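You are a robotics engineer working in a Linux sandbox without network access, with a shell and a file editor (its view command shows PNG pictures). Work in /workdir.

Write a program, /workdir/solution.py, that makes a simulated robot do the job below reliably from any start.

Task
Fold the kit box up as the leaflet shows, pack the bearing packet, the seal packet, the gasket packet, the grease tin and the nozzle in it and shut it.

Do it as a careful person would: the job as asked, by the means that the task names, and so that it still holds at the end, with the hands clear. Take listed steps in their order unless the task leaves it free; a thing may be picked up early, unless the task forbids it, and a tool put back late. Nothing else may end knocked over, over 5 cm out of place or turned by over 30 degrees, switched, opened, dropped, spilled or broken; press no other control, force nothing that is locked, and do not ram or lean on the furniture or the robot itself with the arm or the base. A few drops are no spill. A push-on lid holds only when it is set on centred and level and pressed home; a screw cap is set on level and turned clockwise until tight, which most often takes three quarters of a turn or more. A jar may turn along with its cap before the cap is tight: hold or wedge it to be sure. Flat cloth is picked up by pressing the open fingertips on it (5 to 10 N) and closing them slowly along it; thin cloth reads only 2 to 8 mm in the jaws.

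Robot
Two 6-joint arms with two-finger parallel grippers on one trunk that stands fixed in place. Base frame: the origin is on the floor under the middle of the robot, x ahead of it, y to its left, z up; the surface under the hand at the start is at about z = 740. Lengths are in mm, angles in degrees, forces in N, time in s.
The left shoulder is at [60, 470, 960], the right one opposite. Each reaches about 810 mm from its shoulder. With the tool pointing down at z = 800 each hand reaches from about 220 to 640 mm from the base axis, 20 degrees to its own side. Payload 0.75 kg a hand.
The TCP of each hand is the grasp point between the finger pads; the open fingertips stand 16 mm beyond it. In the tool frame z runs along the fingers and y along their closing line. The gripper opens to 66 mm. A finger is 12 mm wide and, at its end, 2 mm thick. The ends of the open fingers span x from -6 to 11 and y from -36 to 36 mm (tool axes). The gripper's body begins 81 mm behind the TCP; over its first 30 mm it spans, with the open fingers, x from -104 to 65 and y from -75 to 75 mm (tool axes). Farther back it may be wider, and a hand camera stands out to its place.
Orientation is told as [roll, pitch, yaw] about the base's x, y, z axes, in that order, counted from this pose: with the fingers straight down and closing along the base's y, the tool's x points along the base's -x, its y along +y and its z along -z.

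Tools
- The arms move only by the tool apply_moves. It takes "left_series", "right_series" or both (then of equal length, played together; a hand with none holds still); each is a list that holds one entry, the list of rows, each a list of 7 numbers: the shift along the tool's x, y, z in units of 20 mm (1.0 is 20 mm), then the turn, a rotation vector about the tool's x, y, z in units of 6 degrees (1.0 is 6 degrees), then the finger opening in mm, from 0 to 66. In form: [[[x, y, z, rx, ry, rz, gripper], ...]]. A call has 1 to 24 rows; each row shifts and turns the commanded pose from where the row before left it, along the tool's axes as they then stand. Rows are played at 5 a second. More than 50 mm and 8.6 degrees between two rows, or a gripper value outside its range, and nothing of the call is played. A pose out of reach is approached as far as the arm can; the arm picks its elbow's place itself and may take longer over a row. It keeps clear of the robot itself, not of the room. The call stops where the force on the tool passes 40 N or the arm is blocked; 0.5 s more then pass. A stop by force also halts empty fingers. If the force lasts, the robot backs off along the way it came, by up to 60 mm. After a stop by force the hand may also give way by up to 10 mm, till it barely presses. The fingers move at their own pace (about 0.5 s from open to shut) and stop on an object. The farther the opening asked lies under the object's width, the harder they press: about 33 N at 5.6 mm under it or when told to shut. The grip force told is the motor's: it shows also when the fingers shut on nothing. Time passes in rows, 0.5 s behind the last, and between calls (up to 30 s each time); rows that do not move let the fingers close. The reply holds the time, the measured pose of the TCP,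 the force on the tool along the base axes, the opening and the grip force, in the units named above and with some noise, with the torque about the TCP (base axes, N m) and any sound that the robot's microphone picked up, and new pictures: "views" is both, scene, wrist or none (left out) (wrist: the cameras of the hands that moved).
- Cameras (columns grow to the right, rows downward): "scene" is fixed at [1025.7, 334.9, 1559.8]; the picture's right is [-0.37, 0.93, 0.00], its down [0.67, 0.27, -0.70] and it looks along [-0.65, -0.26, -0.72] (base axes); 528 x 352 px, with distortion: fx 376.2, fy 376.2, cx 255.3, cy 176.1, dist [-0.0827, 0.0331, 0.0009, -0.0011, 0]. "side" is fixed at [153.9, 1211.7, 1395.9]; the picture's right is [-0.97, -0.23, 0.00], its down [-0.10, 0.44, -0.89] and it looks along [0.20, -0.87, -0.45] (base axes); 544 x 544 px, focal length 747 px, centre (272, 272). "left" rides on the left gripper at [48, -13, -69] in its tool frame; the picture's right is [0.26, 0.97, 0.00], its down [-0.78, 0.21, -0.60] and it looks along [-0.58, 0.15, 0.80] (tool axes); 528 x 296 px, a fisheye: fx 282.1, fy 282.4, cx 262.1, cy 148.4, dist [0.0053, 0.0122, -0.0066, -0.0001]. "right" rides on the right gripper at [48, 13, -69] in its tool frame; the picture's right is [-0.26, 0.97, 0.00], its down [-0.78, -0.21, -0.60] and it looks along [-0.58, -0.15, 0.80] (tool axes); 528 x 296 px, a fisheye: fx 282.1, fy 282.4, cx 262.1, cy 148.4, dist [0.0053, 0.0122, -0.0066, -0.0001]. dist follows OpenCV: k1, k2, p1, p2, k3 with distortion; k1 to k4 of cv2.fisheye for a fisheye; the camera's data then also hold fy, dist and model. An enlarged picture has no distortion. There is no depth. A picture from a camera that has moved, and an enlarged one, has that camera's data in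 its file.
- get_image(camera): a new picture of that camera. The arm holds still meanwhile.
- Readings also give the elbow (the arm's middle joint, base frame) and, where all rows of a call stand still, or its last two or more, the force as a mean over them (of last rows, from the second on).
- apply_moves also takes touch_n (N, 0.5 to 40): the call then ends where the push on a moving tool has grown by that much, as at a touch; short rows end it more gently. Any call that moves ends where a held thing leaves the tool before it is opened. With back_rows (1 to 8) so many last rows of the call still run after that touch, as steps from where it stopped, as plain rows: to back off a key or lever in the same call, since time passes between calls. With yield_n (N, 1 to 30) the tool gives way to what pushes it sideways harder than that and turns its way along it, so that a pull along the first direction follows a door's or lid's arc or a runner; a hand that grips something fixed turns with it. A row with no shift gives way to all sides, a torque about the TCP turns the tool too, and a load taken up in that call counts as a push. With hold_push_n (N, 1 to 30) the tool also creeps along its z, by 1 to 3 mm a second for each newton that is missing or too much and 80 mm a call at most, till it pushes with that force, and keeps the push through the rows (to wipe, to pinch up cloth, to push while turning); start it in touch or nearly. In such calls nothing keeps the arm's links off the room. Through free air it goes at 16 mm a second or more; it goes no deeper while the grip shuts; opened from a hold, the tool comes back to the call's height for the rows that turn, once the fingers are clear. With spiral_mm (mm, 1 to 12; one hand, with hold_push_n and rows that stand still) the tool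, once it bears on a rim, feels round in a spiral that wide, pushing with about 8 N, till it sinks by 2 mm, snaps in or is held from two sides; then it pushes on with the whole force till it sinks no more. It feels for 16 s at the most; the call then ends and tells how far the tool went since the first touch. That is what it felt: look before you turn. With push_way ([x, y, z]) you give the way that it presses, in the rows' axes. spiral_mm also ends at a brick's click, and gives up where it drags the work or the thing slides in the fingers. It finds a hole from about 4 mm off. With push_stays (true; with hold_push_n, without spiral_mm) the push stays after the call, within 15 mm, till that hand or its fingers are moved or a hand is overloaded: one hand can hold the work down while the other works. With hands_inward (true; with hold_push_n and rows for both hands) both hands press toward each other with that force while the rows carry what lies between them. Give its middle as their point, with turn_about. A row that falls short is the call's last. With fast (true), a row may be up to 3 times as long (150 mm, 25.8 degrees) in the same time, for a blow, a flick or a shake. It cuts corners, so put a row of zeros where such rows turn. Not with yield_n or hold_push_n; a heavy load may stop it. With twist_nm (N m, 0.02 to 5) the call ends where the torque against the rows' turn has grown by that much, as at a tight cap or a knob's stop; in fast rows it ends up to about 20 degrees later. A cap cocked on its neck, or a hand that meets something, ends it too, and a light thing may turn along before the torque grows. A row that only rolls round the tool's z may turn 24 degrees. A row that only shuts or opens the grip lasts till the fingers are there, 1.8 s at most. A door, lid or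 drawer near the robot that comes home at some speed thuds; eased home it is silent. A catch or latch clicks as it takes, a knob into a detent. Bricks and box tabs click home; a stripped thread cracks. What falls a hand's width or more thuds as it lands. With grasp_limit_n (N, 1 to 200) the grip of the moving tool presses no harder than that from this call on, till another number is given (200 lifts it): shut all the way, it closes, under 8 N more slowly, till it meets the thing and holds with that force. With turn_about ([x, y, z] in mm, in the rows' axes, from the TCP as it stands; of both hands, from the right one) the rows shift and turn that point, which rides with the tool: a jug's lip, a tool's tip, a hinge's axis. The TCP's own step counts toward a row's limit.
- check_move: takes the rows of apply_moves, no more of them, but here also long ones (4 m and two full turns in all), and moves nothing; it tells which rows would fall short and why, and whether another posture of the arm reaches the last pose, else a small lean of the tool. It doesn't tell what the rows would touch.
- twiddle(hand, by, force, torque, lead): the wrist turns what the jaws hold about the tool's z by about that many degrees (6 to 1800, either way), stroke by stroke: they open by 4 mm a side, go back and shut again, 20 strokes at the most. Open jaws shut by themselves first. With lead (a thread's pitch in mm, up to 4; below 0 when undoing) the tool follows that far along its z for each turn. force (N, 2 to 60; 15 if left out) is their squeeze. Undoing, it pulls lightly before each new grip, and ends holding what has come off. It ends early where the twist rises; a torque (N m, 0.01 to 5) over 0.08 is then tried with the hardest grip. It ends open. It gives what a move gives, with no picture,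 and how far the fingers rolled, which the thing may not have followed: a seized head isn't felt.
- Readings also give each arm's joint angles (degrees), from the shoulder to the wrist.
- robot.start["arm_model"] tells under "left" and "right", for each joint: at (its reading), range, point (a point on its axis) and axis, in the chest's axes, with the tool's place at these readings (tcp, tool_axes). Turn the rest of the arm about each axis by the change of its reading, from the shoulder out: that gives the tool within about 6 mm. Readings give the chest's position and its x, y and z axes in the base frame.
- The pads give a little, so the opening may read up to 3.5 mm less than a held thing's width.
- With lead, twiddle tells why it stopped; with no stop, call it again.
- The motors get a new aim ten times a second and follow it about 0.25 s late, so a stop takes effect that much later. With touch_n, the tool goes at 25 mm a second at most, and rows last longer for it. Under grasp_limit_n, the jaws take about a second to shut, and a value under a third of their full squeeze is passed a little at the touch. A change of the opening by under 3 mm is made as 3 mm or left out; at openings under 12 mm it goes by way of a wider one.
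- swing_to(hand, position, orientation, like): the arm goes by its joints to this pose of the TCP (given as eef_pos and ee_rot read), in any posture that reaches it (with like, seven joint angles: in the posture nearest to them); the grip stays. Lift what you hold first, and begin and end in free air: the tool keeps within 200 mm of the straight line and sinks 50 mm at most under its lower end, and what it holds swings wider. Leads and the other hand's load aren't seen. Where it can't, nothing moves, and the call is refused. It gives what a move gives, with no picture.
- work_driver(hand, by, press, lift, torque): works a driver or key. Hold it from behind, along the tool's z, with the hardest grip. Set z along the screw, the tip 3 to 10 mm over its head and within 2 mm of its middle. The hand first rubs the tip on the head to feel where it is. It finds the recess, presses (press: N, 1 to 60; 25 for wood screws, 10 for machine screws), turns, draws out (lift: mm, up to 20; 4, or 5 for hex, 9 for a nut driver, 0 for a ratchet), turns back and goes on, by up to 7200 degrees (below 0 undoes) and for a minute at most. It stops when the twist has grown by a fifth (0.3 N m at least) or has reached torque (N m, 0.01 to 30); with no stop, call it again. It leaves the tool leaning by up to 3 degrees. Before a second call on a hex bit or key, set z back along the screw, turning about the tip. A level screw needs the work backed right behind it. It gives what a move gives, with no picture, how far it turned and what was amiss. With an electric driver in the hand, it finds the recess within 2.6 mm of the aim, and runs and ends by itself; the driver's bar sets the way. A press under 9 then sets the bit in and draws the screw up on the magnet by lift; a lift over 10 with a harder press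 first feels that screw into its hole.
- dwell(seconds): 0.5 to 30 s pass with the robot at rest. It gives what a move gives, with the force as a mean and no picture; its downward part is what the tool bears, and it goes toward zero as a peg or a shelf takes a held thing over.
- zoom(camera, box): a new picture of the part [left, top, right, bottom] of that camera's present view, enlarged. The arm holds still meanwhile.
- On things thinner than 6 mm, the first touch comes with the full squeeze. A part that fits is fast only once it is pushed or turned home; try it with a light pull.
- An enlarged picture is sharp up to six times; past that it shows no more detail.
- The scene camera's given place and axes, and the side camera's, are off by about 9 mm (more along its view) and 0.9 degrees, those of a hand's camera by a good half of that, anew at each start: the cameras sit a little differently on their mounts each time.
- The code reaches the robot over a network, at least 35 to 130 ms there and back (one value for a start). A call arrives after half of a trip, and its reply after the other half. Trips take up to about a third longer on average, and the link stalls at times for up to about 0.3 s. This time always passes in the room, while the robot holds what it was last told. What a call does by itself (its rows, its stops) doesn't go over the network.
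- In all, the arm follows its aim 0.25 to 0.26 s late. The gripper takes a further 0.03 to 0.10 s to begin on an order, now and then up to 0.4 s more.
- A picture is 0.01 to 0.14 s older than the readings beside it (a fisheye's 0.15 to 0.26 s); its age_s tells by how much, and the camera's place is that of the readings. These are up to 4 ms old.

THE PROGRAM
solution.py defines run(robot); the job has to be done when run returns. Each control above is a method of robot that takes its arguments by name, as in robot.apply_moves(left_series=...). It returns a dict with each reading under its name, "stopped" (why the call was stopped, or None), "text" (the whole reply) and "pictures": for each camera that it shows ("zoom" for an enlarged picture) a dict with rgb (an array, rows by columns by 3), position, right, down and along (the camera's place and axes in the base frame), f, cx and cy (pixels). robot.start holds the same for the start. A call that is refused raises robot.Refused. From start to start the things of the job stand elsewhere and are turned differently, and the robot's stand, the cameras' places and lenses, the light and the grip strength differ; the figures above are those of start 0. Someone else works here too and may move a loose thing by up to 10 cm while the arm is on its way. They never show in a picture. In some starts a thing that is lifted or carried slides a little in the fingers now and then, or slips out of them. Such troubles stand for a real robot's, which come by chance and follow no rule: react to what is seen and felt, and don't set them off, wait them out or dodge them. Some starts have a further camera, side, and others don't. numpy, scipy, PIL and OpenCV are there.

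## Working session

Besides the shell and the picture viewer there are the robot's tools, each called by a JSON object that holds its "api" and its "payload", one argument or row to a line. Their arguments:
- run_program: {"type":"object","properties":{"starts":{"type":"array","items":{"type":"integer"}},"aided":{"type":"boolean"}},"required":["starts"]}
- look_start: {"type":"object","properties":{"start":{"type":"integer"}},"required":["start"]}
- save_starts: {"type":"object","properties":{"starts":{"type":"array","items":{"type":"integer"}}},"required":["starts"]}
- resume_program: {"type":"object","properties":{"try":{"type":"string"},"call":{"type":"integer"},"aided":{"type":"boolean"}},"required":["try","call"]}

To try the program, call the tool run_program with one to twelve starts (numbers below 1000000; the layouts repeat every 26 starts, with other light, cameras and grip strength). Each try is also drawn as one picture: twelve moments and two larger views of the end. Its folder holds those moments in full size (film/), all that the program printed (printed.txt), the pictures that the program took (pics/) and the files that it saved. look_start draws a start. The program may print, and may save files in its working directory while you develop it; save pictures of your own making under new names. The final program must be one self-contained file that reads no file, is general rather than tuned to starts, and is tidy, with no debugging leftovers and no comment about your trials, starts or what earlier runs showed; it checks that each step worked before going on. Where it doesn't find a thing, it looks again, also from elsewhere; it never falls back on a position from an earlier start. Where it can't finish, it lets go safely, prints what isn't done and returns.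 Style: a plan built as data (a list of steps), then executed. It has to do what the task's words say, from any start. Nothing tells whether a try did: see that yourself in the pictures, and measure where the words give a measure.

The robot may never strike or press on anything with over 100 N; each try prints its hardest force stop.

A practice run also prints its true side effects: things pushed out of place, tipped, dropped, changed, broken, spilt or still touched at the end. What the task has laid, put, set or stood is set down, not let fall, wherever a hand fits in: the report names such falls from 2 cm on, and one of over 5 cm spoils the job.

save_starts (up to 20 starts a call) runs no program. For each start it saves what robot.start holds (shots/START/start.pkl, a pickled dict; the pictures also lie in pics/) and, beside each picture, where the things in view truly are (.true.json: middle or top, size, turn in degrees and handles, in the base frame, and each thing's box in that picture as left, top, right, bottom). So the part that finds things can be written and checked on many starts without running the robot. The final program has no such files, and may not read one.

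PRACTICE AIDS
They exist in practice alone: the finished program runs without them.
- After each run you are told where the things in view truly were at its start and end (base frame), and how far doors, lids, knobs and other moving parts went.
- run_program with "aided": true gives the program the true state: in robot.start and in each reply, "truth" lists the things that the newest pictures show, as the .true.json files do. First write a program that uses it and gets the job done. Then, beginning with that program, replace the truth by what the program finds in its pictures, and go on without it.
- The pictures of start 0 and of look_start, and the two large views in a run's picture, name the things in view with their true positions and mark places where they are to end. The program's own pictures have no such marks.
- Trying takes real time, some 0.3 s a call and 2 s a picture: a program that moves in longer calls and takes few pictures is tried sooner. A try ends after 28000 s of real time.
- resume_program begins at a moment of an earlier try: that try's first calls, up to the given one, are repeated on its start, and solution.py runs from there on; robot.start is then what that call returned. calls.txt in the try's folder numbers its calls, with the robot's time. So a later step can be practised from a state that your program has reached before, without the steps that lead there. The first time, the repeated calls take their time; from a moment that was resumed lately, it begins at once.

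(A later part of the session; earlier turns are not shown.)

{"api": "run_program", "payload": {
  "starts": [0,1,2,5,10,15],
  "aided": true
}}

```text
start 0: the program ran to its end; ended at 1642 s after 738 calls; force stops 0; side effects: none; picture: runs/058_start0/film.png
truly, at the start (base frame, mm): kit box middle [395.0, 81.0, 741.0], turned -178.0 degrees; bearing packet middle [542.0, 337.0, 754.0], turned 144.0 degrees; kit box inside top [395.0, 80.0, 743.0], turned -178.0 degrees; seal packet middle [380.0, 363.0, 753.0], turned 2.0 degrees; gasket packet middle [480.0, 474.0, 749.0], turned 61.0 degrees; grease tin middle [295.0, -305.0, 751.0], turned -36.0 degrees; nozzle middle [463.0, -413.0, 755.0], turned -95.0 degrees; kit box back wall middle [398.0, -24.0, 741.0], turned to -0.0 degrees (shut 90.0, open 0.0); kit box right back ear middle [288.0, -26.0, 741.0], turned to 0.0 degrees (shut 90.0, open 0.0); kit box lid middle [401.0, -124.0, 741.0], turned to 0.0 degrees (shut 90.0, open 0.0); kit box right lid wing middle [301.0, -130.0, 741.0], turned to 0.0 degrees (shut 90.0, open 0.0); kit box inner wall middle [391.0, 240.0, 741.0], turned to 0.0 degrees (shut 90.0, open 0.0); kit box right side middle [285.0, 78.0, 741.0], turned to 0.0 degrees (shut 90.0, open 0.0); kit box wall top middle [392.0, 213.0, 741.0], turned to -0.0 degrees (shut 90.0, open 0.0); kit box left back ear middle [508.0, -20.0, 741.0], turned to 0.0 degrees (shut 90.0, open 0.0); kit box front wall middle [392.0, 187.0, 741.0], turned to -0.0 degrees (shut 90.0, open 0.0)
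truly, at the end (base frame, mm): kit box middle [401.0, -4.0, 741.0], turned 180.0 degrees; bearing packet middle [542.0, 337.0, 754.0], turned 144.0 degrees; kit box inside top [401.0, -6.0, 743.0], turned 180.0 degrees; seal packet middle [380.0, 363.0, 753.0], turned 2.0 degrees; gasket packet middle [480.0, 474.0, 749.0], turned 61.0 degrees; grease tin middle [346.0, -422.0, 751.0], turned -55.0 degrees; nozzle middle [463.0, -413.0, 755.0], turned -95.0 degrees; kit box lid flap middle [399.0, -305.0, 742.0], turned to 0.3 degrees (shut 90.0, open 0.0); kit box right lid wing middle [299.0, -212.0, 742.0], turned to 0.1 degrees (shut 90.0, open 0.0); kit box lid middle [399.0, -210.0, 742.0], turned to -0.2 degrees (shut 90.0, open 0.0); kit box left lid wing middle [499.0, -213.0, 742.0], turned to 1.2 degrees (shut 90.0, open 0.0); kit box wall top middle [401.0, 108.0, 781.0], turned to 16.3 degrees (shut 90.0, open 0.0); kit box inner wall middle [401.0, 95.0, 803.0], turned to 59.4 degrees (shut 90.0, open 0.0); kit box right front ear middle [339.0, 80.0, 770.0], turned to 79.2 degrees (shut 90.0, open 0.0); kit box right back ear middle [335.0, -84.0, 769.0], turned to 86.1 degrees (shut 90.0, open 0.0); kit box front wall middle [401.0, 92.0, 760.0], turned to 51.3 degrees (shut 90.0, open 0.0)
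truly, parts that move: kit box back wall turns from 90 (shut) to 0 (open) degrees: -0 at the start, -2.7 to 18.7 on the way, 0.3 at the end; kit box right back ear turns from 90 (shut) to 0 (open) degrees: 0 at the start, -21 to 165 on the way, 86.1 at the end; kit box lid turns from 90 (shut) to 0 (open) degrees: 0 at the start, -1.5 to 4.9 on the way, -0.2 at the end; kit box right lid wing turns from 90 (shut) to 0 (open) degrees: 0 at the start, 0 to 0.1 on the way, 0.1 at the end; kit box inner wall turns from 90 (shut) to 0 (open) degrees: 0 at the start, 0 to 132.3 on the way, 59.4 at the end; kit box right side turns from 90 (shut) to 0 (open) degrees: 0 at the start, 0 to 145.6 on the way, 79.7 at the end; kit box wall top turns from 90 (shut) to 0 (open) degrees: -0 at the start, -0.2 to 63.8 on the way, 16.3 at the end; kit box left back ear turns from 90 (shut) to 0 (open) degrees: 0 at the start, -9.9 to 167.1 on the way, 86.9 at the end
fold the wall top and the inner wall down till the tabs click: the tabs haven't clicked
fold the wall top and the inner wall down till the tabs click: stopped in row 9 (left hand): the held thing left the tool; the commanded pose is now the measured one
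fold the wall top and the inner wall down till the tabs click: the inner wall hasn't come down over the ears
fold the wall top and the inner wall down till the tabs click: the inner wall hasn't come down over the ears
Not done: fold the wall top and the inner wall down till the tabs click; crease the lid flap; crease the near wing; crease the far wing; fold the back wall up; pack the bearing packet; pack the seal packet; pack the gasket packet; pack the grease tin; pack the nozzle; shut the lid; take the hands clear

start 1: the program ran to its end; ended at 2350 s after 1064 calls; force stops 1, the hardest at 45 N; side effects: nozzle was let fall 3 cm into its place; picture: runs/058_start1/film.png
truly, at the start (base frame, mm): kit box middle [414.0, 128.0, 741.0], turned -156.0 degrees; bearing packet middle [665.0, 352.0, 754.0], turned -160.0 degrees; kit box inside top [414.0, 127.0, 743.0], turned -156.0 degrees; seal packet middle [365.0, 356.0, 753.0], turned -67.0 degrees; gasket packet middle [541.0, 308.0, 749.0], turned -144.0 degrees; grease tin middle [656.0, -299.0, 751.0], turned -83.0 degrees; nozzle middle [434.0, -235.0, 755.0], turned -120.0 degrees; kit box inner wall middle [348.0, 273.0, 741.0], turned to 0.0 degrees (shut 90.0, open 0.0); kit box wall top middle [359.0, 249.0, 741.0], turned to -0.0 degrees (shut 90.0, open 0.0); kit box right back ear middle [357.0, -12.0, 741.0], turned to 0.0 degrees (shut 90.0, open 0.0); kit box front wall middle [370.0, 224.0, 741.0], turned to -0.0 degrees (shut 90.0, open 0.0); kit box right lid wing middle [409.0, -103.0, 741.0], turned to 0.0 degrees (shut 90.0, open 0.0); kit box left front ear middle [470.0, 272.0, 741.0], turned to -0.0 degrees (shut 90.0, open 0.0); kit box right side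 middle [313.0, 83.0, 741.0], turned to 0.0 degrees (shut 90.0, open 0.0); kit box right front ear middle [269.0, 181.0, 741.0], turned to -0.0 degrees (shut 90.0, open 0.0); kit box back wall middle [457.0, 33.0, 741.0], turned to -0.0 degrees (shut 90.0, open 0.0)
truly, at the end (base frame, mm): kit box middle [372.0, 73.0, 741.0], turned -180.0 degrees; bearing packet middle [325.0, 99.0, 757.0], turned 163.0 degrees; kit box inside top [372.0, 72.0, 743.0], turned -180.0 degrees; seal packet middle [375.0, 90.0, 756.0], turned -92.0 degrees; gasket packet middle [418.0, 83.0, 752.0], turned -91.0 degrees; grease tin middle [656.0, -299.0, 751.0], turned -83.0 degrees; nozzle middle [391.0, 13.0, 758.0], turned -66.0 degrees; kit box wall top middle [372.0, 152.0, 789.0], turned to 83.5 degrees (shut 90.0, open 0.0); kit box right front ear middle [315.0, 151.0, 764.0], turned to 89.6 degrees (shut 90.0, open 0.0); kit box front wall middle [372.0, 155.0, 765.0], turned to 89.4 degrees (shut 90.0, open 0.0); kit box lid flap middle [372.0, 144.0, 777.0], turned to 88.9 degrees (shut 90.0, open 0.0); kit box inner wall middle [372.0, 148.0, 766.0], turned to 95.6 degrees (shut 90.0, open 0.0); kit box left front ear middle [428.0, 152.0, 764.0], turned to 89.6 degrees (shut 90.0, open 0.0); kit box right lid wing middle [290.0, 69.0, 774.0], turned to 88.3 degrees (shut 90.0, open 0.0); kit box right side middle [286.0, 73.0, 765.0], turned to 91.3 degrees (shut 90.0, open 0.0); kit box lid middle [372.0, 66.0, 792.0], turned to 90.1 degrees (shut 90.0, open 0.0)
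truly, parts that move: kit box inner wall turns from 90 (shut) to 0 (open) degrees: 0 at the start, 0 to 124.5 on the way, 95.6 at the end; kit box wall top turns from 90 (shut) to 0 (open) degrees: -0 at the start, -0.3 to 91.4 on the way, 83.5 at the end; kit box right back ear turns from 90 (shut) to 0 (open) degrees: 0 at the start, -20 to 165.4 on the way, 89.5 at the end; kit box front wall turns from 90 (shut) to 0 (open) degrees: -0 at the start, -3.3 to 90.7 on the way, 89.4 at the end; kit box right lid wing turns from 90 (shut) to 0 (open) degrees: 0 at the start, -0.7 to 159.1 on the way, 88.3 at the end; kit box left front ear turns from 90 (shut) to 0 (open) degrees: -0 at the start, -7.4 to 148.9 on the way, 89.6 at the end; kit box right side turns from 90 (shut) to 0 (open) degrees: 0 at the start, 0 to 145.2 on the way, 91.3 at the end; kit box right front ear turns from 90 (shut) to 0 (open) degrees: -0 at the start, -19.6 to 149.8 on the way, 89.6 at the end
pack the grease tin: a finger has come down on the grease tin
pack the nozzle: the nozzle has slipped from the fingers
shut the lid: the lid isn't shut
The box is folded, packed and shut.

start 2: the program ran to its end; ended at 2672 s after 1211 calls; force stops 1, the hardest at 48 N; side effects: none; picture: runs/058_start2/film.png
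truly, at the start (base frame, mm): kit box middle [395.0, 45.0, 741.0], turned -156.0 degrees; bearing packet middle [448.0, 333.0, 754.0], turned 103.0 degrees; kit box inside top [396.0, 44.0, 743.0], turned -156.0 degrees; seal packet middle [535.0, 347.0, 753.0], turned -6.0 degrees; gasket packet middle [323.0, 309.0, 749.0], turned -157.0 degrees; grease tin middle [635.0, -231.0, 751.0], turned -159.0 degrees; nozzle middle [328.0, -231.0, 755.0], turned 135.0 degrees; kit box right side middle [294.0, 0.0, 741.0], turned to 0.0 degrees (shut 90.0, open 0.0); kit box right back ear middle [338.0, -95.0, 741.0], turned to 0.0 degrees (shut 90.0, open 0.0); kit box left front ear middle [451.0, 188.0, 741.0], turned to -0.0 degrees (shut 90.0, open 0.0); kit box inner wall middle [329.0, 190.0, 741.0], turned to 0.0 degrees (shut 90.0, open 0.0); kit box back wall middle [438.0, -51.0, 741.0], turned to -0.0 degrees (shut 90.0, open 0.0); kit box wall top middle [340.0, 166.0, 741.0], turned to -0.0 degrees (shut 90.0, open 0.0); kit box right front ear middle [250.0, 98.0, 741.0], turned to -0.0 degrees (shut 90.0, open 0.0); kit box right lid wing middle [389.0, -186.0, 741.0], turned to 0.0 degrees (shut 90.0, open 0.0); kit box front wall middle [351.0, 141.0, 741.0], turned to -0.0 degrees (shut 90.0, open 0.0)
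truly, at the end (base frame, mm): kit box middle [375.0, 103.0, 741.0], turned 153.0 degrees; bearing packet middle [362.0, 166.0, 757.0], turned 63.0 degrees; kit box inside top [374.0, 102.0, 743.0], turned 153.0 degrees; seal packet middle [402.0, 149.0, 756.0], turned -27.0 degrees; gasket packet middle [448.0, 118.0, 752.0], turned -117.0 degrees; grease tin middle [348.0, 123.0, 754.0], turned -114.0 degrees; nozzle middle [406.0, 94.0, 758.0], turned 164.0 degrees; kit box right front ear middle [360.0, 200.0, 766.0], turned to 89.9 degrees (shut 90.0, open 0.0); kit box wall top middle [411.0, 173.0, 789.0], turned to 75.1 degrees (shut 90.0, open 0.0); kit box front wall middle [413.0, 176.0, 765.0], turned to 89.6 degrees (shut 90.0, open 0.0); kit box right side middle [298.0, 144.0, 765.0], turned to 88.4 degrees (shut 90.0, open 0.0); kit box inner wall middle [409.0, 170.0, 767.0], turned to 103.7 degrees (shut 90.0, open 0.0); kit box right lid wing middle [247.0, 65.0, 854.0], turned to 37.4 degrees (shut 90.0, open 0.0); kit box left front ear middle [461.0, 147.0, 764.0], turned to 89.6 degrees (shut 90.0, open 0.0); kit box lid flap middle [340.0, 36.0, 928.0], turned to 82.1 degrees (shut 90.0, open 0.0); kit box right back ear middle [284.0, 61.0, 766.0], turned to 86.7 degrees (shut 90.0, open 0.0)
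truly, parts that move: kit box right side turns from 90 (shut) to 0 (open) degrees: 0 at the start, -0.1 to 145.5 on the way, 88.4 at the end; kit box right back ear turns from 90 (shut) to 0 (open) degrees: 0 at the start, -21.7 to 166.6 on the way, 86.7 at the end; kit box left front ear turns from 90 (shut) to 0 (open) degrees: -0 at the start, -5.4 to 148.1 on the way, 89.6 at the end; kit box inner wall turns from 90 (shut) to 0 (open) degrees: 0 at the start, 0 to 125.7 on the way, 103.7 at the end; kit box back wall turns from 90 (shut) to 0 (open) degrees: -0 at the start, -0.4 to 75.1 on the way, 48.6 at the end; kit box wall top turns from 90 (shut) to 0 (open) degrees: -0 at the start, -4.9 to 87.5 on the way, 75.1 at the end; kit box right front ear turns from 90 (shut) to 0 (open) degrees: -0 at the start, -21.3 to 148.3 on the way, 89.9 at the end; kit box right lid wing turns from 90 (shut) to 0 (open) degrees: 0 at the start, 0 to 172 on the way, 37.4 at the end
fold the wall top and the inner wall down till the tabs click: the inner wall hasn't come down over the ears
shut the lid: the lid isn't shut
shut the lid: the lid isn't shut
shut the lid: the right hand can't reach [370. 144. 805.]
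shut the lid: the right hand can't reach [370. 143. 831.]
Not done: shut the lid; take the hands clear

start 5: the program ran to its end; ended at 1747 s after 793 calls; force stops 0; side effects: none; picture: runs/058_start5/film.png
truly, at the start (base frame, mm): kit box middle [472.0, 83.0, 741.0], turned -176.0 degrees; bearing packet middle [448.0, 432.0, 754.0], turned 118.0 degrees; kit box inside top [473.0, 81.0, 743.0], turned -176.0 degrees; seal packet middle [708.0, 240.0, 753.0], turned -50.0 degrees; gasket packet middle [370.0, 349.0, 749.0], turned -18.0 degrees; grease tin middle [381.0, -286.0, 751.0], turned -176.0 degrees; nozzle middle [606.0, -236.0, 755.0], turned -124.0 degrees; kit box inner wall middle [461.0, 241.0, 741.0], turned to 0.0 degrees (shut 90.0, open 0.0); kit box wall top middle [463.0, 214.0, 741.0], turned to -0.0 degrees (shut 90.0, open 0.0); kit box front wall middle [465.0, 188.0, 741.0], turned to -0.0 degrees (shut 90.0, open 0.0); kit box right front ear middle [355.0, 182.0, 741.0], turned to -0.0 degrees (shut 90.0, open 0.0); kit box left front ear middle [574.0, 198.0, 741.0], turned to -0.0 degrees (shut 90.0, open 0.0); kit box right side middle [363.0, 75.0, 741.0], turned to 0.0 degrees (shut 90.0, open 0.0); kit box left side middle [582.0, 91.0, 741.0], turned to 0.0 degrees (shut 90.0, open 0.0); kit box right back ear middle [370.0, -30.0, 741.0], turned to 0.0 degrees (shut 90.0, open 0.0); kit box right lid wing middle [388.0, -132.0, 741.0], turned to 0.0 degrees (shut 90.0, open 0.0)
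truly, at the end (base frame, mm): kit box middle [391.0, -7.0, 742.0], turned 180.0 degrees; bearing packet middle [448.0, 432.0, 754.0], turned 118.0 degrees; kit box inside top [391.0, -8.0, 743.0], turned 180.0 degrees; seal packet middle [708.0, 240.0, 753.0], turned -50.0 degrees; gasket packet middle [370.0, 349.0, 749.0], turned -18.0 degrees; grease tin middle [384.0, -421.0, 751.0], turned 165.0 degrees; nozzle middle [567.0, -362.0, 755.0], turned -121.0 degrees; kit box lid flap middle [390.0, -307.0, 742.0], turned to 0.2 degrees (shut 90.0, open 0.0); kit box right lid wing middle [290.0, -215.0, 742.0], turned to 0.1 degrees (shut 90.0, open 0.0); kit box lid middle [390.0, -212.0, 741.0], turned to 0.0 degrees (shut 90.0, open 0.0); kit box left lid wing middle [490.0, -215.0, 742.0], turned to 1.2 degrees (shut 90.0, open 0.0); kit box wall top middle [392.0, 110.0, 778.0], turned to 25.6 degrees (shut 90.0, open 0.0); kit box inner wall middle [391.0, 96.0, 799.0], turned to 60.0 degrees (shut 90.0, open 0.0); kit box right back ear middle [327.0, -86.0, 769.0], turned to 86.8 degrees (shut 90.0, open 0.0); kit box right front ear middle [330.0, 78.0, 769.0], turned to 78.5 degrees (shut 90.0, open 0.0); kit box back wall middle [391.0, -112.0, 741.0], turned to -0.0 degrees (shut 90.0, open 0.0)
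truly, parts that move: kit box inner wall turns from 90 (shut) to 0 (open) degrees: 0 at the start, 0 to 132.2 on the way, 60 at the end; kit box wall top turns from 90 (shut) to 0 (open) degrees: -0 at the start, -0.2 to 59.6 on the way, 25.6 at the end; kit box front wall turns from 90 (shut) to 0 (open) degrees: -0 at the start, -3.1 to 90.9 on the way, 45.9 at the end; kit box right front ear turns from 90 (shut) to 0 (open) degrees: -0 at the start, -21.5 to 149.1 on the way, 78.5 at the end; kit box left front ear turns from 90 (shut) to 0 (open) degrees: -0 at the start, -11.9 to 149.8 on the way, 75 at the end; kit box right side turns from 90 (shut) to 0 (open) degrees: 0 at the start, 0 to 145.8 on the way, 81.6 at the end; kit box left side turns from 90 (shut) to 0 (open) degrees: 0 at the start, 0 to 142.4 on the way, 76 at the end; kit box right back ear turns from 90 (shut) to 0 (open) degrees: 0 at the start, -21.9 to 164.9 on the way, 86.8 at the end
fold the wall top and the inner wall down till the tabs click: the inner wall hasn't come down over the ears
fold the wall top and the inner wall down till the tabs click: stopped in row 6 (left hand): the held thing left the tool; the commanded pose is now the measured one
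fold the wall top and the inner wall down till the tabs click: the tabs haven't clicked
fold the wall top and the inner wall down till the tabs click: the inner wall hasn't come down over the ears
Not done: fold the wall top and the inner wall down till the tabs click; crease the lid flap; crease the near wing; crease the far wing; fold the back wall up; pack the bearing packet; pack the seal packet; pack the gasket packet; pack the grease tin; pack the nozzle; shut the lid; take the hands clear

start 10: the program ran to its end; ended at 1441 s after 662 calls; force stops 0; side effects: none; picture: runs/058_start10/film.png
truly, at the start (base frame, mm): kit box middle [354.0, 15.0, 741.0], turned 141.0 degrees; bearing packet middle [295.0, 320.0, 754.0], turned 11.0 degrees; kit box inside top [353.0, 14.0, 743.0], turned 141.0 degrees; seal packet middle [542.0, 386.0, 753.0], turned -61.0 degrees; gasket packet middle [466.0, 311.0, 749.0], turned -26.0 degrees; grease tin middle [468.0, -243.0, 751.0], turned 179.0 degrees; nozzle middle [434.0, -328.0, 755.0], turned 122.0 degrees; kit box left back ear middle [374.0, -136.0, 741.0], turned to 0.0 degrees (shut 90.0, open 0.0); kit box back wall middle [288.0, -67.0, 741.0], turned to -0.0 degrees (shut 90.0, open 0.0); kit box left lid wing middle [301.0, -210.0, 741.0], turned to 0.0 degrees (shut 90.0, open 0.0); kit box lid middle [225.0, -145.0, 741.0], turned to -0.0 degrees (shut 90.0, open 0.0); kit box left side middle [440.0, -54.0, 741.0], turned to 0.0 degrees (shut 90.0, open 0.0); kit box right back ear middle [203.0, 3.0, 741.0], turned to 0.0 degrees (shut 90.0, open 0.0); kit box right lid wing middle [145.0, -84.0, 741.0], turned to 0.0 degrees (shut 90.0, open 0.0); kit box lid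 flap middle [165.0, -219.0, 741.0], turned to 0.0 degrees (shut 90.0, open 0.0); kit box right front ear middle [336.0, 168.0, 741.0], turned to -0.0 degrees (shut 90.0, open 0.0)
truly, at the end (base frame, mm): kit box middle [389.0, -1.0, 742.0], turned -180.0 degrees; bearing packet middle [295.0, 320.0, 754.0], turned 11.0 degrees; kit box inside top [389.0, -3.0, 743.0], turned -180.0 degrees; seal packet middle [542.0, 386.0, 753.0], turned -61.0 degrees; gasket packet middle [466.0, 311.0, 749.0], turned -26.0 degrees; grease tin middle [547.0, -362.0, 751.0], turned 158.0 degrees; nozzle middle [444.0, -421.0, 755.0], turned 107.0 degrees; kit box lid flap middle [390.0, -302.0, 742.0], turned to 0.0 degrees (shut 90.0, open 0.0); kit box right lid wing middle [290.0, -210.0, 742.0], turned to 0.1 degrees (shut 90.0, open 0.0); kit box lid middle [390.0, -206.0, 741.0], turned to 0.0 degrees (shut 90.0, open 0.0); kit box left lid wing middle [490.0, -209.0, 742.0], turned to 1.3 degrees (shut 90.0, open 0.0); kit box inner wall middle [389.0, 100.0, 804.0], turned to 58.8 degrees (shut 90.0, open 0.0); kit box wall top middle [389.0, 111.0, 781.0], turned to 12.4 degrees (shut 90.0, open 0.0); kit box right back ear middle [325.0, -81.0, 769.0], turned to 86.6 degrees (shut 90.0, open 0.0); kit box right front ear middle [327.0, 82.0, 770.0], turned to 79.7 degrees (shut 90.0, open 0.0); kit box back wall middle [390.0, -106.0, 742.0], turned to -0.0 degrees (shut 90.0, open 0.0)
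truly, parts that move: kit box left back ear turns from 90 (shut) to 0 (open) degrees: 0 at the start, -13.3 to 163.6 on the way, 85.8 at the end; kit box back wall turns from 90 (shut) to 0 (open) degrees: -0 at the start, -1.7 to 13.9 on the way, -0 at the end; kit box left lid wing turns from 90 (shut) to 0 (open) degrees: 0 at the start, 0 to 4.8 on the way, 1.3 at the end; kit box lid turns from 90 (shut) to 0 (open) degrees: -0 at the start, -0 to 2.8 on the way, 0 at the end; kit box left side turns from 90 (shut) to 0 (open) degrees: 0 at the start, 0 to 143 on the way, 76.4 at the end; kit box right back ear turns from 90 (shut) to 0 (open) degrees: 0 at the start, -27.3 to 165.3 on the way, 86.6 at the end; kit box right lid wing turns from 90 (shut) to 0 (open) degrees: 0 at the start, 0 to 0.1 on the way, 0.1 at the end; kit box lid flap turns from 90 (shut) to 0 (open) degrees: 0 at the start, 0 to 0 on the way, 0 at the end
fold the wall top and the inner wall down till the tabs click: the inner wall hasn't come down over the ears
fold the wall top and the inner wall down till the tabs click: stopped in row 9 (left hand): the held thing left the tool; the commanded pose is now the measured one
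fold the wall top and the inner wall down till the tabs click: the inner wall hasn't come down over the ears
fold the wall top and the inner wall down till the tabs click: the inner wall hasn't come down over the ears
Not done: fold the wall top and the inner wall down till the tabs click; crease the lid flap; crease the near wing; crease the far wing; fold the back wall up; pack the bearing packet; pack the seal packet; pack the gasket packet; pack the grease tin; pack the nozzle; shut the lid; take the hands clear

start 15: the program ran to its end; ended at 2038 s after 956 calls; force stops 1, the hardest at 40 N; side effects: none; picture: runs/058_start15/film.png
truly, at the start (base frame, mm): kit box middle [408.0, 25.0, 741.0], turned -37.0 degrees; bearing packet middle [299.0, 398.0, 754.0], turned -152.0 degrees; kit box inside top [409.0, 26.0, 743.0], turned -37.0 degrees; seal packet middle [346.0, 284.0, 753.0], turned 7.0 degrees; gasket packet middle [464.0, 389.0, 749.0], turned -166.0 degrees; grease tin middle [456.0, -274.0, 751.0], turned 39.0 degrees; nozzle middle [368.0, -249.0, 755.0], turned -167.0 degrees; kit box front wall middle [344.0, -59.0, 741.0], turned to -0.0 degrees (shut 90.0, open 0.0); kit box wall top middle [328.0, -81.0, 741.0], turned to -0.0 degrees (shut 90.0, open 0.0); kit box inner wall middle [312.0, -102.0, 741.0], turned to 0.0 degrees (shut 90.0, open 0.0); kit box right front ear middle [431.0, -127.0, 741.0], turned to -0.0 degrees (shut 90.0, open 0.0); kit box left front ear middle [255.0, 6.0, 741.0], turned to -0.0 degrees (shut 90.0, open 0.0); kit box left back ear middle [383.0, 175.0, 741.0], turned to 0.0 degrees (shut 90.0, open 0.0); kit box right side middle [495.0, -42.0, 741.0], turned to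 0.0 degrees (shut 90.0, open 0.0); kit box left lid wing middle [454.0, 251.0, 741.0], turned to 0.0 degrees (shut 90.0, open 0.0); kit box left side middle [320.0, 91.0, 741.0], turned to 0.0 degrees (shut 90.0, open 0.0)
truly, at the end (base frame, mm): kit box middle [399.0, -1.0, 742.0], turned 0.0 degrees; bearing packet middle [361.0, 434.0, 754.0], turned -102.0 degrees; kit box inside top [399.0, 1.0, 743.0], turned 0.0 degrees; seal packet middle [557.0, 393.0, 753.0], turned -11.0 degrees; gasket packet middle [464.0, 450.0, 749.0], turned 175.0 degrees; grease tin middle [465.0, -298.0, 751.0], turned 30.0 degrees; nozzle middle [355.0, -303.0, 755.0], turned -167.0 degrees; kit box lid flap middle [398.0, 300.0, 742.0], turned to 0.4 degrees (shut 90.0, open 0.0); kit box left lid wing middle [299.0, 207.0, 742.0], turned to 0.1 degrees (shut 90.0, open 0.0); kit box lid middle [399.0, 204.0, 741.0], turned to 0.0 degrees (shut 90.0, open 0.0); kit box wall top middle [400.0, -113.0, 782.0], turned to 22.0 degrees (shut 90.0, open 0.0); kit box inner wall middle [399.0, -98.0, 803.0], turned to 57.4 degrees (shut 90.0, open 0.0); kit box right lid wing middle [499.0, 208.0, 742.0], turned to 1.2 degrees (shut 90.0, open 0.0); kit box left front ear middle [337.0, -85.0, 770.0], turned to 79.9 degrees (shut 90.0, open 0.0); kit box front wall middle [399.0, -97.0, 760.0], turned to 52.0 degrees (shut 90.0, open 0.0); kit box left back ear middle [335.0, 78.0, 769.0], turned to 87.3 degrees (shut 90.0, open 0.0)
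truly, parts that move: kit box front wall turns from 90 (shut) to 0 (open) degrees: -0 at the start, -1.8 to 90.6 on the way, 52 at the end; kit box wall top turns from 90 (shut) to 0 (open) degrees: -0 at the start, -0.3 to 59.8 on the way, 22 at the end; kit box inner wall turns from 90 (shut) to 0 (open) degrees: 0 at the start, 0 to 128.8 on the way, 57.4 at the end; kit box right front ear turns from 90 (shut) to 0 (open) degrees: -0 at the start, -7.7 to 150.2 on the way, 77.7 at the end; kit box left front ear turns from 90 (shut) to 0 (open) degrees: -0 at the start, -21.1 to 149.3 on the way, 79.9 at the end; kit box left back ear turns from 90 (shut) to 0 (open) degrees: 0 at the start, -21.5 to 167.5 on the way, 87.3 at the end; kit box right side turns from 90 (shut) to 0 (open) degrees: 0 at the start, 0 to 140.5 on the way, 75.7 at the end; kit box left lid wing turns from 90 (shut) to 0 (open) degrees: 0 at the start, 0 to 0.1 on the way, 0.1 at the end
slide the blank there: the box doesn't slide to its working place
fold the wall top and the inner wall down till the tabs click: the tabs haven't clicked
fold the wall top and the inner wall down till the tabs click: stopped in row 9 (right hand): the held thing left the tool; the commanded pose is now the measured one
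fold the wall top and the inner wall down till the tabs click: stopped in row 9 (right hand): the held thing left the tool; the commanded pose is now the measured one
fold the wall top and the inner wall down till the tabs click: the inner wall hasn't come down over the ears
Not done: fold the wall top and the inner wall down till the tabs click; crease the lid flap; crease the near wing; crease the far wing; fold the back wall up; pack the bearing packet; pack the seal packet; pack the gasket packet; pack the grease tin; pack the nozzle; shut the lid; take the hands clear
```

```bash
cd /workdir; sed -n '/== 2 /,/== 13 /p' runs/058_start0/log.txt | grep -v '^   pinch' | cut -c1-170; tail -1 runs/058_start*/log.txt | grep END
```

```text
== 2 @33 52s find the parts
56 parts bear [531 341] 0.87 [-2  1]; seal [369 366] 0.94 [-2  0]; gask [468 479] 0.91 [-2  2]; grea [ 292 -305] 0.84 [ 3 -2]; nozz [ 459 -412] 0.90 [ 1 -2];
== 3 @57 86s clear the working place
59 see grea [ 291 -304    0] 0.92 [ 2 -1]
61 see grea [ 291 -303    0] 0.93 [2 0]
   took grease tin 43.0 41.3 6.9 tilt 0
   carry 11 top 38 tilt 0
   set grease tin [ 0.9 -0.3 -1. ] 41.3 6.9
103 parts bear [531 341] 0.87 [-2  1]; seal [369 367] 0.93 [-2  1]; gask [467 478] 0.91 [-3  1]; grea [ 342 -420] 0.82 [ 1 -1]; nozz [ 459 -412] 0.91 [ 1 -2];
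== 4 @104 141s slide the blank there
121 look l [395   8   0] e [0.4 0.1 0.5] 0.95 
== 5 @122 173s fold the near side up
   lift 0 11 19 caught 58.6 end 40.3 0.1
139 look l [397   9   0] e [-0.2  0.1  0.6] 0.95  NS=10/10
   lift 0 12 19 caught 57.6 end 46.4 8.2
155 look l [409   7   1] e [-0.1  0.3  0.4] 0.94  NS=24/25
   lift 0 12 19 caught 56.6 end 35.5 0.0
173 look l [408  10   1] e [0.4 0.9 0.2] 0.92  NS=50/50
187 look l [394   0   0] e [0.  0.5 0.4] 0.9 
   fold 34 160 end 10.6 5.7
204 look l [410  -3  -2] e [0.6 0.7 0.7] 0.98  NS=72/73
   fold 48 160 end 18.2 7.7
221 look l [413  -4  -1] e [1.1 0.4 0.2] 0.98  NS=81/82 NBE=-0/-4
== 6 @222 358s crease the far side
238 look l [395   1  -1] e [0.4 0.4 0. ] 0.98 
   arc 54
258 look l [397   4  -1] e [-0.   1.2  0.3] 0.97  FS=10/10 Fw=10/nan NS=74/75 NBE=-0/-4
== 7 @259 420s fold the far side up
   lift 16 12 26 caught 62.7 end 46.7 8.0
   !! 270 stopped in row 6 (left hand): the held thing left the tool; the commanded pose is now the measured one
278 look l [385   4   1] e [0.8 0.4 0.8] 0.97  FS=33/32
   fold 24 134 end 13.4 0.0
295 look l [376   5   2] e [-0.1 -0.7  0.9] 0.96  FS=59/61
308 look l [396  -1   1] e [-0.5  0.3  0.4] 0.97 
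   fold 40 160 end 14.4 6.1
323 look l [387   2   2] e [-0.6  0.1  0.2] 0.96  FS=72/73
   fold 48 160 end 17.6 6.3
338 look l [380   6   4] e [ 0.4 -0.5 -0.1] 0.94  FS=78/79
356 look l [391  -2   1] e [-0.2 -0.1  0.1] 0.97 
   fold 48 160 end 18.2 7.5
373 look l [384   2   3] e [ 0.4 -0.2  0.6] 0.95  FS=81/82
== 8 @374 613s stand the near side upright again
   fold 48 160 end 17.6 7.0
388 look l [387   2   3] e [0.8 0.4 0.9] 0.95  NS=83/85 NFE=-2/-6 NBE=-2/-7
== 9 @389 641s fold the front ears in
415 look l [384   2   4] e [0.5 0.1 0.5] 0.89  FFE=80/78 NFE=77/77 NBE=-2/-7
== 10 @416 716s fold the back ears in
441 look r [385   2   4] e [0.8 0.3 0.6] 0.97  FBE=78/78 NBE=77/77
462 look r [384   2   4] e [ 0.7 -0.3  0.6] 0.95  FBE=88/88 NBE=87/87
== 11 @463 833s crease the inner wall
   lift 0 11 17 caught 60.2 end 53.1 7.7
   !! 474 stopped in row 3 (left hand): the held thing left the tool; the commanded pose is now the measured one
482 look l [384  -2   4] e [ 0.4  0.9 -0. ] 0.92  IW=20/19
495 look l [391   1   1] e [0.3 0.1 0.5] 0.93 
   lift 0 12 17 caught 59.5 end 39.0 0.0
510 look l [393  -1   1] e [ 1.2 -0.2  1. ] 0.93  IW=45/42
   fold 32 115 end 24.0 0.5
528 look l [391   2   2] e [0.7 0.2 0.4] 0.94  IW=67/63
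== 12 @529 954s fold the front wall up
553 look l [389   0   2] e [0.4 0.3 0.4] 0.94  FW=39/40 IW=57/55
== 13 @554 1018s fold the wall top and the inner wall down till the tabs clicktail: option used in invalid context -- 1
```

```bash
cd /workdir; for s in 0 1 2 5 10 15; do echo "#### $s $(grep END runs/058_start$s/log.txt)"; sed -n '/== 13 /,/== 14 /p' runs/058_start$s/log.txt | awk '/TROUBLE/{print;exit} {print}' | grep -v 'grip 0\|(84\|(88,' | head -12 | sed -E 's/ (FBE|NBE)=[0-9]+//g; s/\| *r \[.*//; s/  +/ /g' | cut -c1-175; done
```

```text
#### 0 END @738 1443s cpu 85
== 13 @554 1018s fold the wall top and the inner wall down till the tabs click
567 ~ (86, 12, 100, 66) [389 0 1] FFE=94 FS=82 FW=79 IW=98 WT=8 | l [46 80 53] e[ 1 -6 6] w65.9 g0.6 r [ 4 -108 3] e[3 2 0] w0.0 g21.2
571 ~ (90, 55, 100, 24) [389 0 1] FFE=90 FS=88 FW=90 IW=132 WT=16 | l [44 71 26] e[-1 -3 2] w24.3 g1.5 r [ 4 -108 3] e[2 2 0] w0.0 g21.0
576 ~ squeezed [389 -1 1] FFE=90 FS=89 FW=91 IW=121 WT=58 | l [45 78 20] e[ 0 -2 2] w8.0 g22.9 r [ 4 -107 3] e[3 2 0] w0.0 g21.0
582 look r [389 0 1] e [ 0.5 -0.4 0.9] 0.95 
592 ~ pressed [390 5 0] FFE=90 FS=88 FW=90 IW=116 NFE=90 NS=88 WT=63 | l [44 77 21] e[2 2 3] w8.3 g17.9 r [-71 62 39] e[ -2 -9 -12] w0.0 g24.3
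596 ~ grip 14 [391 6 1] FFE=90 FS=88 FW=90 IW=115 NFE=90 NS=88 WT=54 | l [44 76 21] e[2 2 3] w14.7 g0.8 r [-71 62 39] e[ -2 -9 -12] w0.0 g24.2
599 ~ pressed [391 6 1] FFE=90 FS=88 FW=90 IW=116 NFE=90 NS=88 WT=53 | l [44 76 22] e[2 2 4] w14.4 g1.3 r [-71 62 38] e[ -1 -9 -13] w0.0 g24.9
603 ~ grip 14 [391 6 1] FFE=90 FS=88 FW=90 IW=115 NFE=90 NS=88 WT=53 | l [44 75 22] e[2 2 4] w14.4 g1.9 r [-71 62 38] e[ -1 -9 -13] w0.0 g24.9
606 ~ pressed [391 6 1] FFE=90 FS=88 FW=90 IW=115 NFE=90 NS=88 WT=53 | l [44 76 23] e[2 2 5] w14.4 g1.8 r [-71 62 38] e[ -1 -9 -13] w0.0 g24.5
610 ~ grip 14 [390 5 1] FFE=90 FS=88 FW=90 IW=115 NFE=90 NS=87 WT=52 | l [45 75 23] e[2 0 5] w14.7 g2.0 r [-69 62 38] e[ -1 -10 -13] w0.0 g24.3
613 ~ pressed [391 5 1] FFE=90 FS=88 FW=90 IW=116 NFE=90 NS=88 WT=52 | l [44 75 23] e[2 1 5] w14.7 g2.7 r [-70 62 38] e[ -1 -10 -13] w0.0 g24.7
#### 1 END @1064 2005s cpu 130
== 13 @545 996s fold the wall top and the inner wall down till the tabs click
556 ~ (86, 12, 100, 66) [396 -5 2] FFE=101 FS=80 FW=88 IW=88 WT=8 | l [46 77 54] e[ 1 -8 8] w66.1 g1.2 r [ -2 -112 3] e[ 0 -2 0] w0.0 g18.4
560 ~ (90, 55, 100, 24) [396 -5 2] FFE=90 FS=84 FW=90 IW=118 WT=16 | l [46 68 34] e[ 1 -5 10] w26.9 g13.2 r [ -2 -112 3] e[ 0 -2 0] w0.0 g18.6
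565 ~ squeezed [397 -5 2] FFE=90 FS=88 FW=91 IW=123 WT=55 | l [45 77 30] e[ 1 -2 12] w8.1 g32.6 r [ -3 -112 3] e[ 0 -2 0] w0.0 g17.8
571 look r [397 -5 1] e [ 0.2 0.5 -0.9] 0.9 
580 ~ pressed [397 -3 1] FFE=90 FS=88 FW=90 IW=108 NFE=90 NS=88 WT=70 | l [47 77 19] e[4 1 1] w10.1 g2.2 r [-69 74 55] e[0 0 4] w0.0 g17.4
 !! 583 heard: click, click
584 ~ grip 14 [397 -3 1] FFE=90 FS=89 FW=91 IW=90 NFE=90 NS=89 WT=90 | l [47 76 19] e[4 1 1] w14.3 g0.0 r [-69 72 53] e[ 0 -2 2] w0.0 g17.6
593 look l [397 -2 0] e [-0.5 1. -1. ] 0.88 FW=90/89 WT=86/89 IW=107/90! FS=89/89 FFE=84/90 NS=87/89 NFE=85/90
== 14 @594 1123s crease the lid flap
#### 2 END @1211 2341s cpu 178
== 13 @625 1113s fold the wall top and the inner wall down till the tabs click
636 ~ (86, 12, 100, 66) [392 -10 0] FFE=103 FS=77 FW=93 IW=80 WT=6 | l [45 74 58] e[ 0 -12 11] w65.5 g0.1 r [ 2 -109 3] e[2 1 0] w0.0 g14.4
640 ~ (90, 55, 100, 24) [393 -10 0] FFE=100 FS=82 FW=92 IW=99 WT=4 | l [46 64 49] e[ 1 -9 25] w31.3 g22.6 r [ 2 -109 2] e[ 2 0 -1] w0.0 g14.3
645 ~ squeezed [396 -11 -1] FFE=96 FS=84 FW=91 IW=111 WT=3 | l [45 71 48] e[ 5 -10 30] w17.6 g24.7 r [ 1 -110 3] e[ 3 -1 0] w0.0 g14.0
TROUBLE 645 fold the wall top and the inner wall down till the tabs click - the inner wall hasn't come down over the ears []
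#### 5 END @793 1557s cpu 120
== 13 @601 1117s fold the wall top and the inner wall down till the tabs click
613 ~ (86, 12, 100, 66) [393 -4 1] FFE=92 FS=79 FW=91 IW=88 WT=9 | l [44 83 53] e[-1 -2 7] w65.5 g0.0 r [ 2 -110 3] e[1 0 0] w0.0 g5.4
617 ~ (90, 55, 100, 24) [393 -4 1] FFE=91 FS=83 FW=91 IW=111 WT=13 | l [45 69 39] e[-1 -4 15] w29.2 g10.5 r [ 2 -110 3] e[1 0 0] w0.0 g5.3
622 ~ squeezed [393 -4 1] FFE=90 FS=86 FW=90 IW=126 WT=16 | l [45 74 36] e[-1 -4 18] w18.4 g16.3 r [ 2 -110 3] e[1 0 0] w0.0 g5.4
TROUBLE 622 fold the wall top and the inner wall down till the tabs click - the inner wall hasn't come down over the ears []
#### 10 END @662 1261s cpu 83
== 13 @529 959s fold the wall top and the inner wall down till the tabs click
542 ~ (86, 12, 100, 66) [391 -10 1] FFE=94 FS=81 FW=80 IW=94 WT=9 | l [44 79 54] e[-1 -7 7] w66.0 g0.1 r [ 4 -111 4] e[4 0 1] w0.0 g11.9
546 ~ (90, 55, 100, 24) [391 -10 1] FFE=90 FS=86 FW=90 IW=127 WT=16 | l [44 70 29] e[-1 -2 5] w25.4 g4.9 r [ 4 -111 4] e[4 0 1] w0.0 g11.9
551 ~ squeezed [391 -11 1] FFE=90 FS=87 FW=90 IW=125 WT=39 | l [44 76 28] e[-1 -3 10] w13.9 g19.8 r [ 4 -110 4] e[4 0 1] w0.0 g11.4
TROUBLE 551 fold the wall top and the inner wall down till the tabs click - the inner wall hasn't come down over the ears []
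#### 15 END @956 1731s cpu 103
== 13 @750 1275s fold the wall top and the inner wall down till the tabs click
763 ~ (86, 12, 100, 66) [390 4 179] FFE=99 FS=80 FW=86 IW=93 WT=6 
767 ~ (90, 55, 100, 24) [390 4 179] FFE=90 FS=86 FW=90 IW=126 WT=23 
772 ~ squeezed [390 4 179] FFE=90 FS=88 FW=91 IW=121 WT=59 
778 look l [391 4 179] e [0.9 1.2 0.2] 0.94 
788 ~ pressed [390 -2 179] FFE=90 FS=88 FW=90 IW=121 NFE=90 NS=88 WT=54 
792 ~ grip 14 [390 -2 179] FFE=90 FS=88 FW=90 IW=119 NFE=90 NS=88 WT=53 
795 ~ pressed [391 -2 179] FFE=90 FS=88 FW=90 IW=120 NFE=90 NS=88 WT=53 
799 ~ grip 14 [391 -2 178] FFE=90 FS=88 FW=90 IW=118 NFE=90 NS=88 WT=53 
802 ~ pressed [391 -2 178] FFE=90 FS=88 FW=90 IW=119 NFE=90 NS=88 WT=53 
806 ~ grip 14 [391 -1 178] FFE=90 FS=88 FW=90 IW=118 NFE=90 NS=88 WT=52 
809 ~ pressed [391 -2 178] FFE=90 FS=88 FW=90 IW=118 NFE=90 NS=88 WT=52 
```

```bash
cd /workdir; for s in 1 2 5 10 15; do echo "## $s"; grep -o '\b[NF]S=[0-9]*/[0-9na]*\|== [0-9]* ' runs/058_start$s/log.txt | tr '\n' ' ' | sed 's/== 14.*//; s/== [0-4] //g; s/== 1[0-2] //g'; echo; done; ls runs/058_start2/pics | grep scene | head -20 | tr '\n' ' '; grep -n 'scene' runs/058_start2/calls.txt | head -8
```

```text
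## 1
     == 5  NS=14/15 NS=35/36 NS=71/73 NS=80/82 == 6  FS=11/11 NS=73/75 == 7  FS=24/24 FS=33/33 FS=61/62 FS=73/73 FS=82/79 == 8  NS=83/85 == 9     == 13  FS=89/89 NS=87/89 
## 2
     == 5  NS=3/4 NS=20/22 NS=46/46 NS=74/76 NS=81/82 == 6  FS=10/10 NS=73/74 == 7  FS=28/27 FS=32/33 FS=60/61 FS=73/73 FS=78/78 == 8  NS=83/85 == 9     == 13  FS=79/79 NS=84/85 FS=90/89 NS=87/89 
## 5
     == 5  NS=0/4 NS=22/24 NS=23/25 NS=22/25 NS=53/53 NS=78/79 == 6  FS=9/9 NS=73/74 == 7  FS=23/23 FS=41/40 FS=68/69 FS=79/75 FS=85/82 == 8  FS=86/82 NS=80/84 == 9     == 13  FS=86/82 NS=82/85 FS=86/82 NS=82/85 FS=82/82 NS=83/85 
## 10
     == 5  NS=27/28 NS=56/55 NS=76/79 NS=81/83 == 6  FS=11/10 NS=72/75 == 7  FS=26/24 FS=40/41 FS=67/69 FS=78/79 FS=82/83 == 8  NS=84/86 == 9     == 13  FS=84/83 NS=84/87 FS=80/80 NS=82/85 FS=77/77 NS=79/82 
## 15
     == 5  NS=0/0 NS=1/0 NS=0/ NS=18/19 NS=38/41 NS=72/74 NS=80/82 == 6  FS=9/8 NS=73/75 == 7  FS=25/23 FS=42/41 FS=65/66 FS=77/78 FS=82/81 == 8  NS=83/85 == 9     == 13  FS=81/81 NS=84/85 FS=79/78 NS=81/83 FS=77/76 NS=79/82 
000_scene.json 000_scene.png 003_scene.json 003_scene.png 1003_scene.json 1003_scene.png 1179_scene.json 1179_scene.png 1183_scene.json 1183_scene.png 1185_scene.json 1185_scene.png 1189_scene.json 1189_scene.png 1213_scene.json 1213_scene.png 1217_scene.json 1217_scene.png 1219_scene.json 1219_scene.png 
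```

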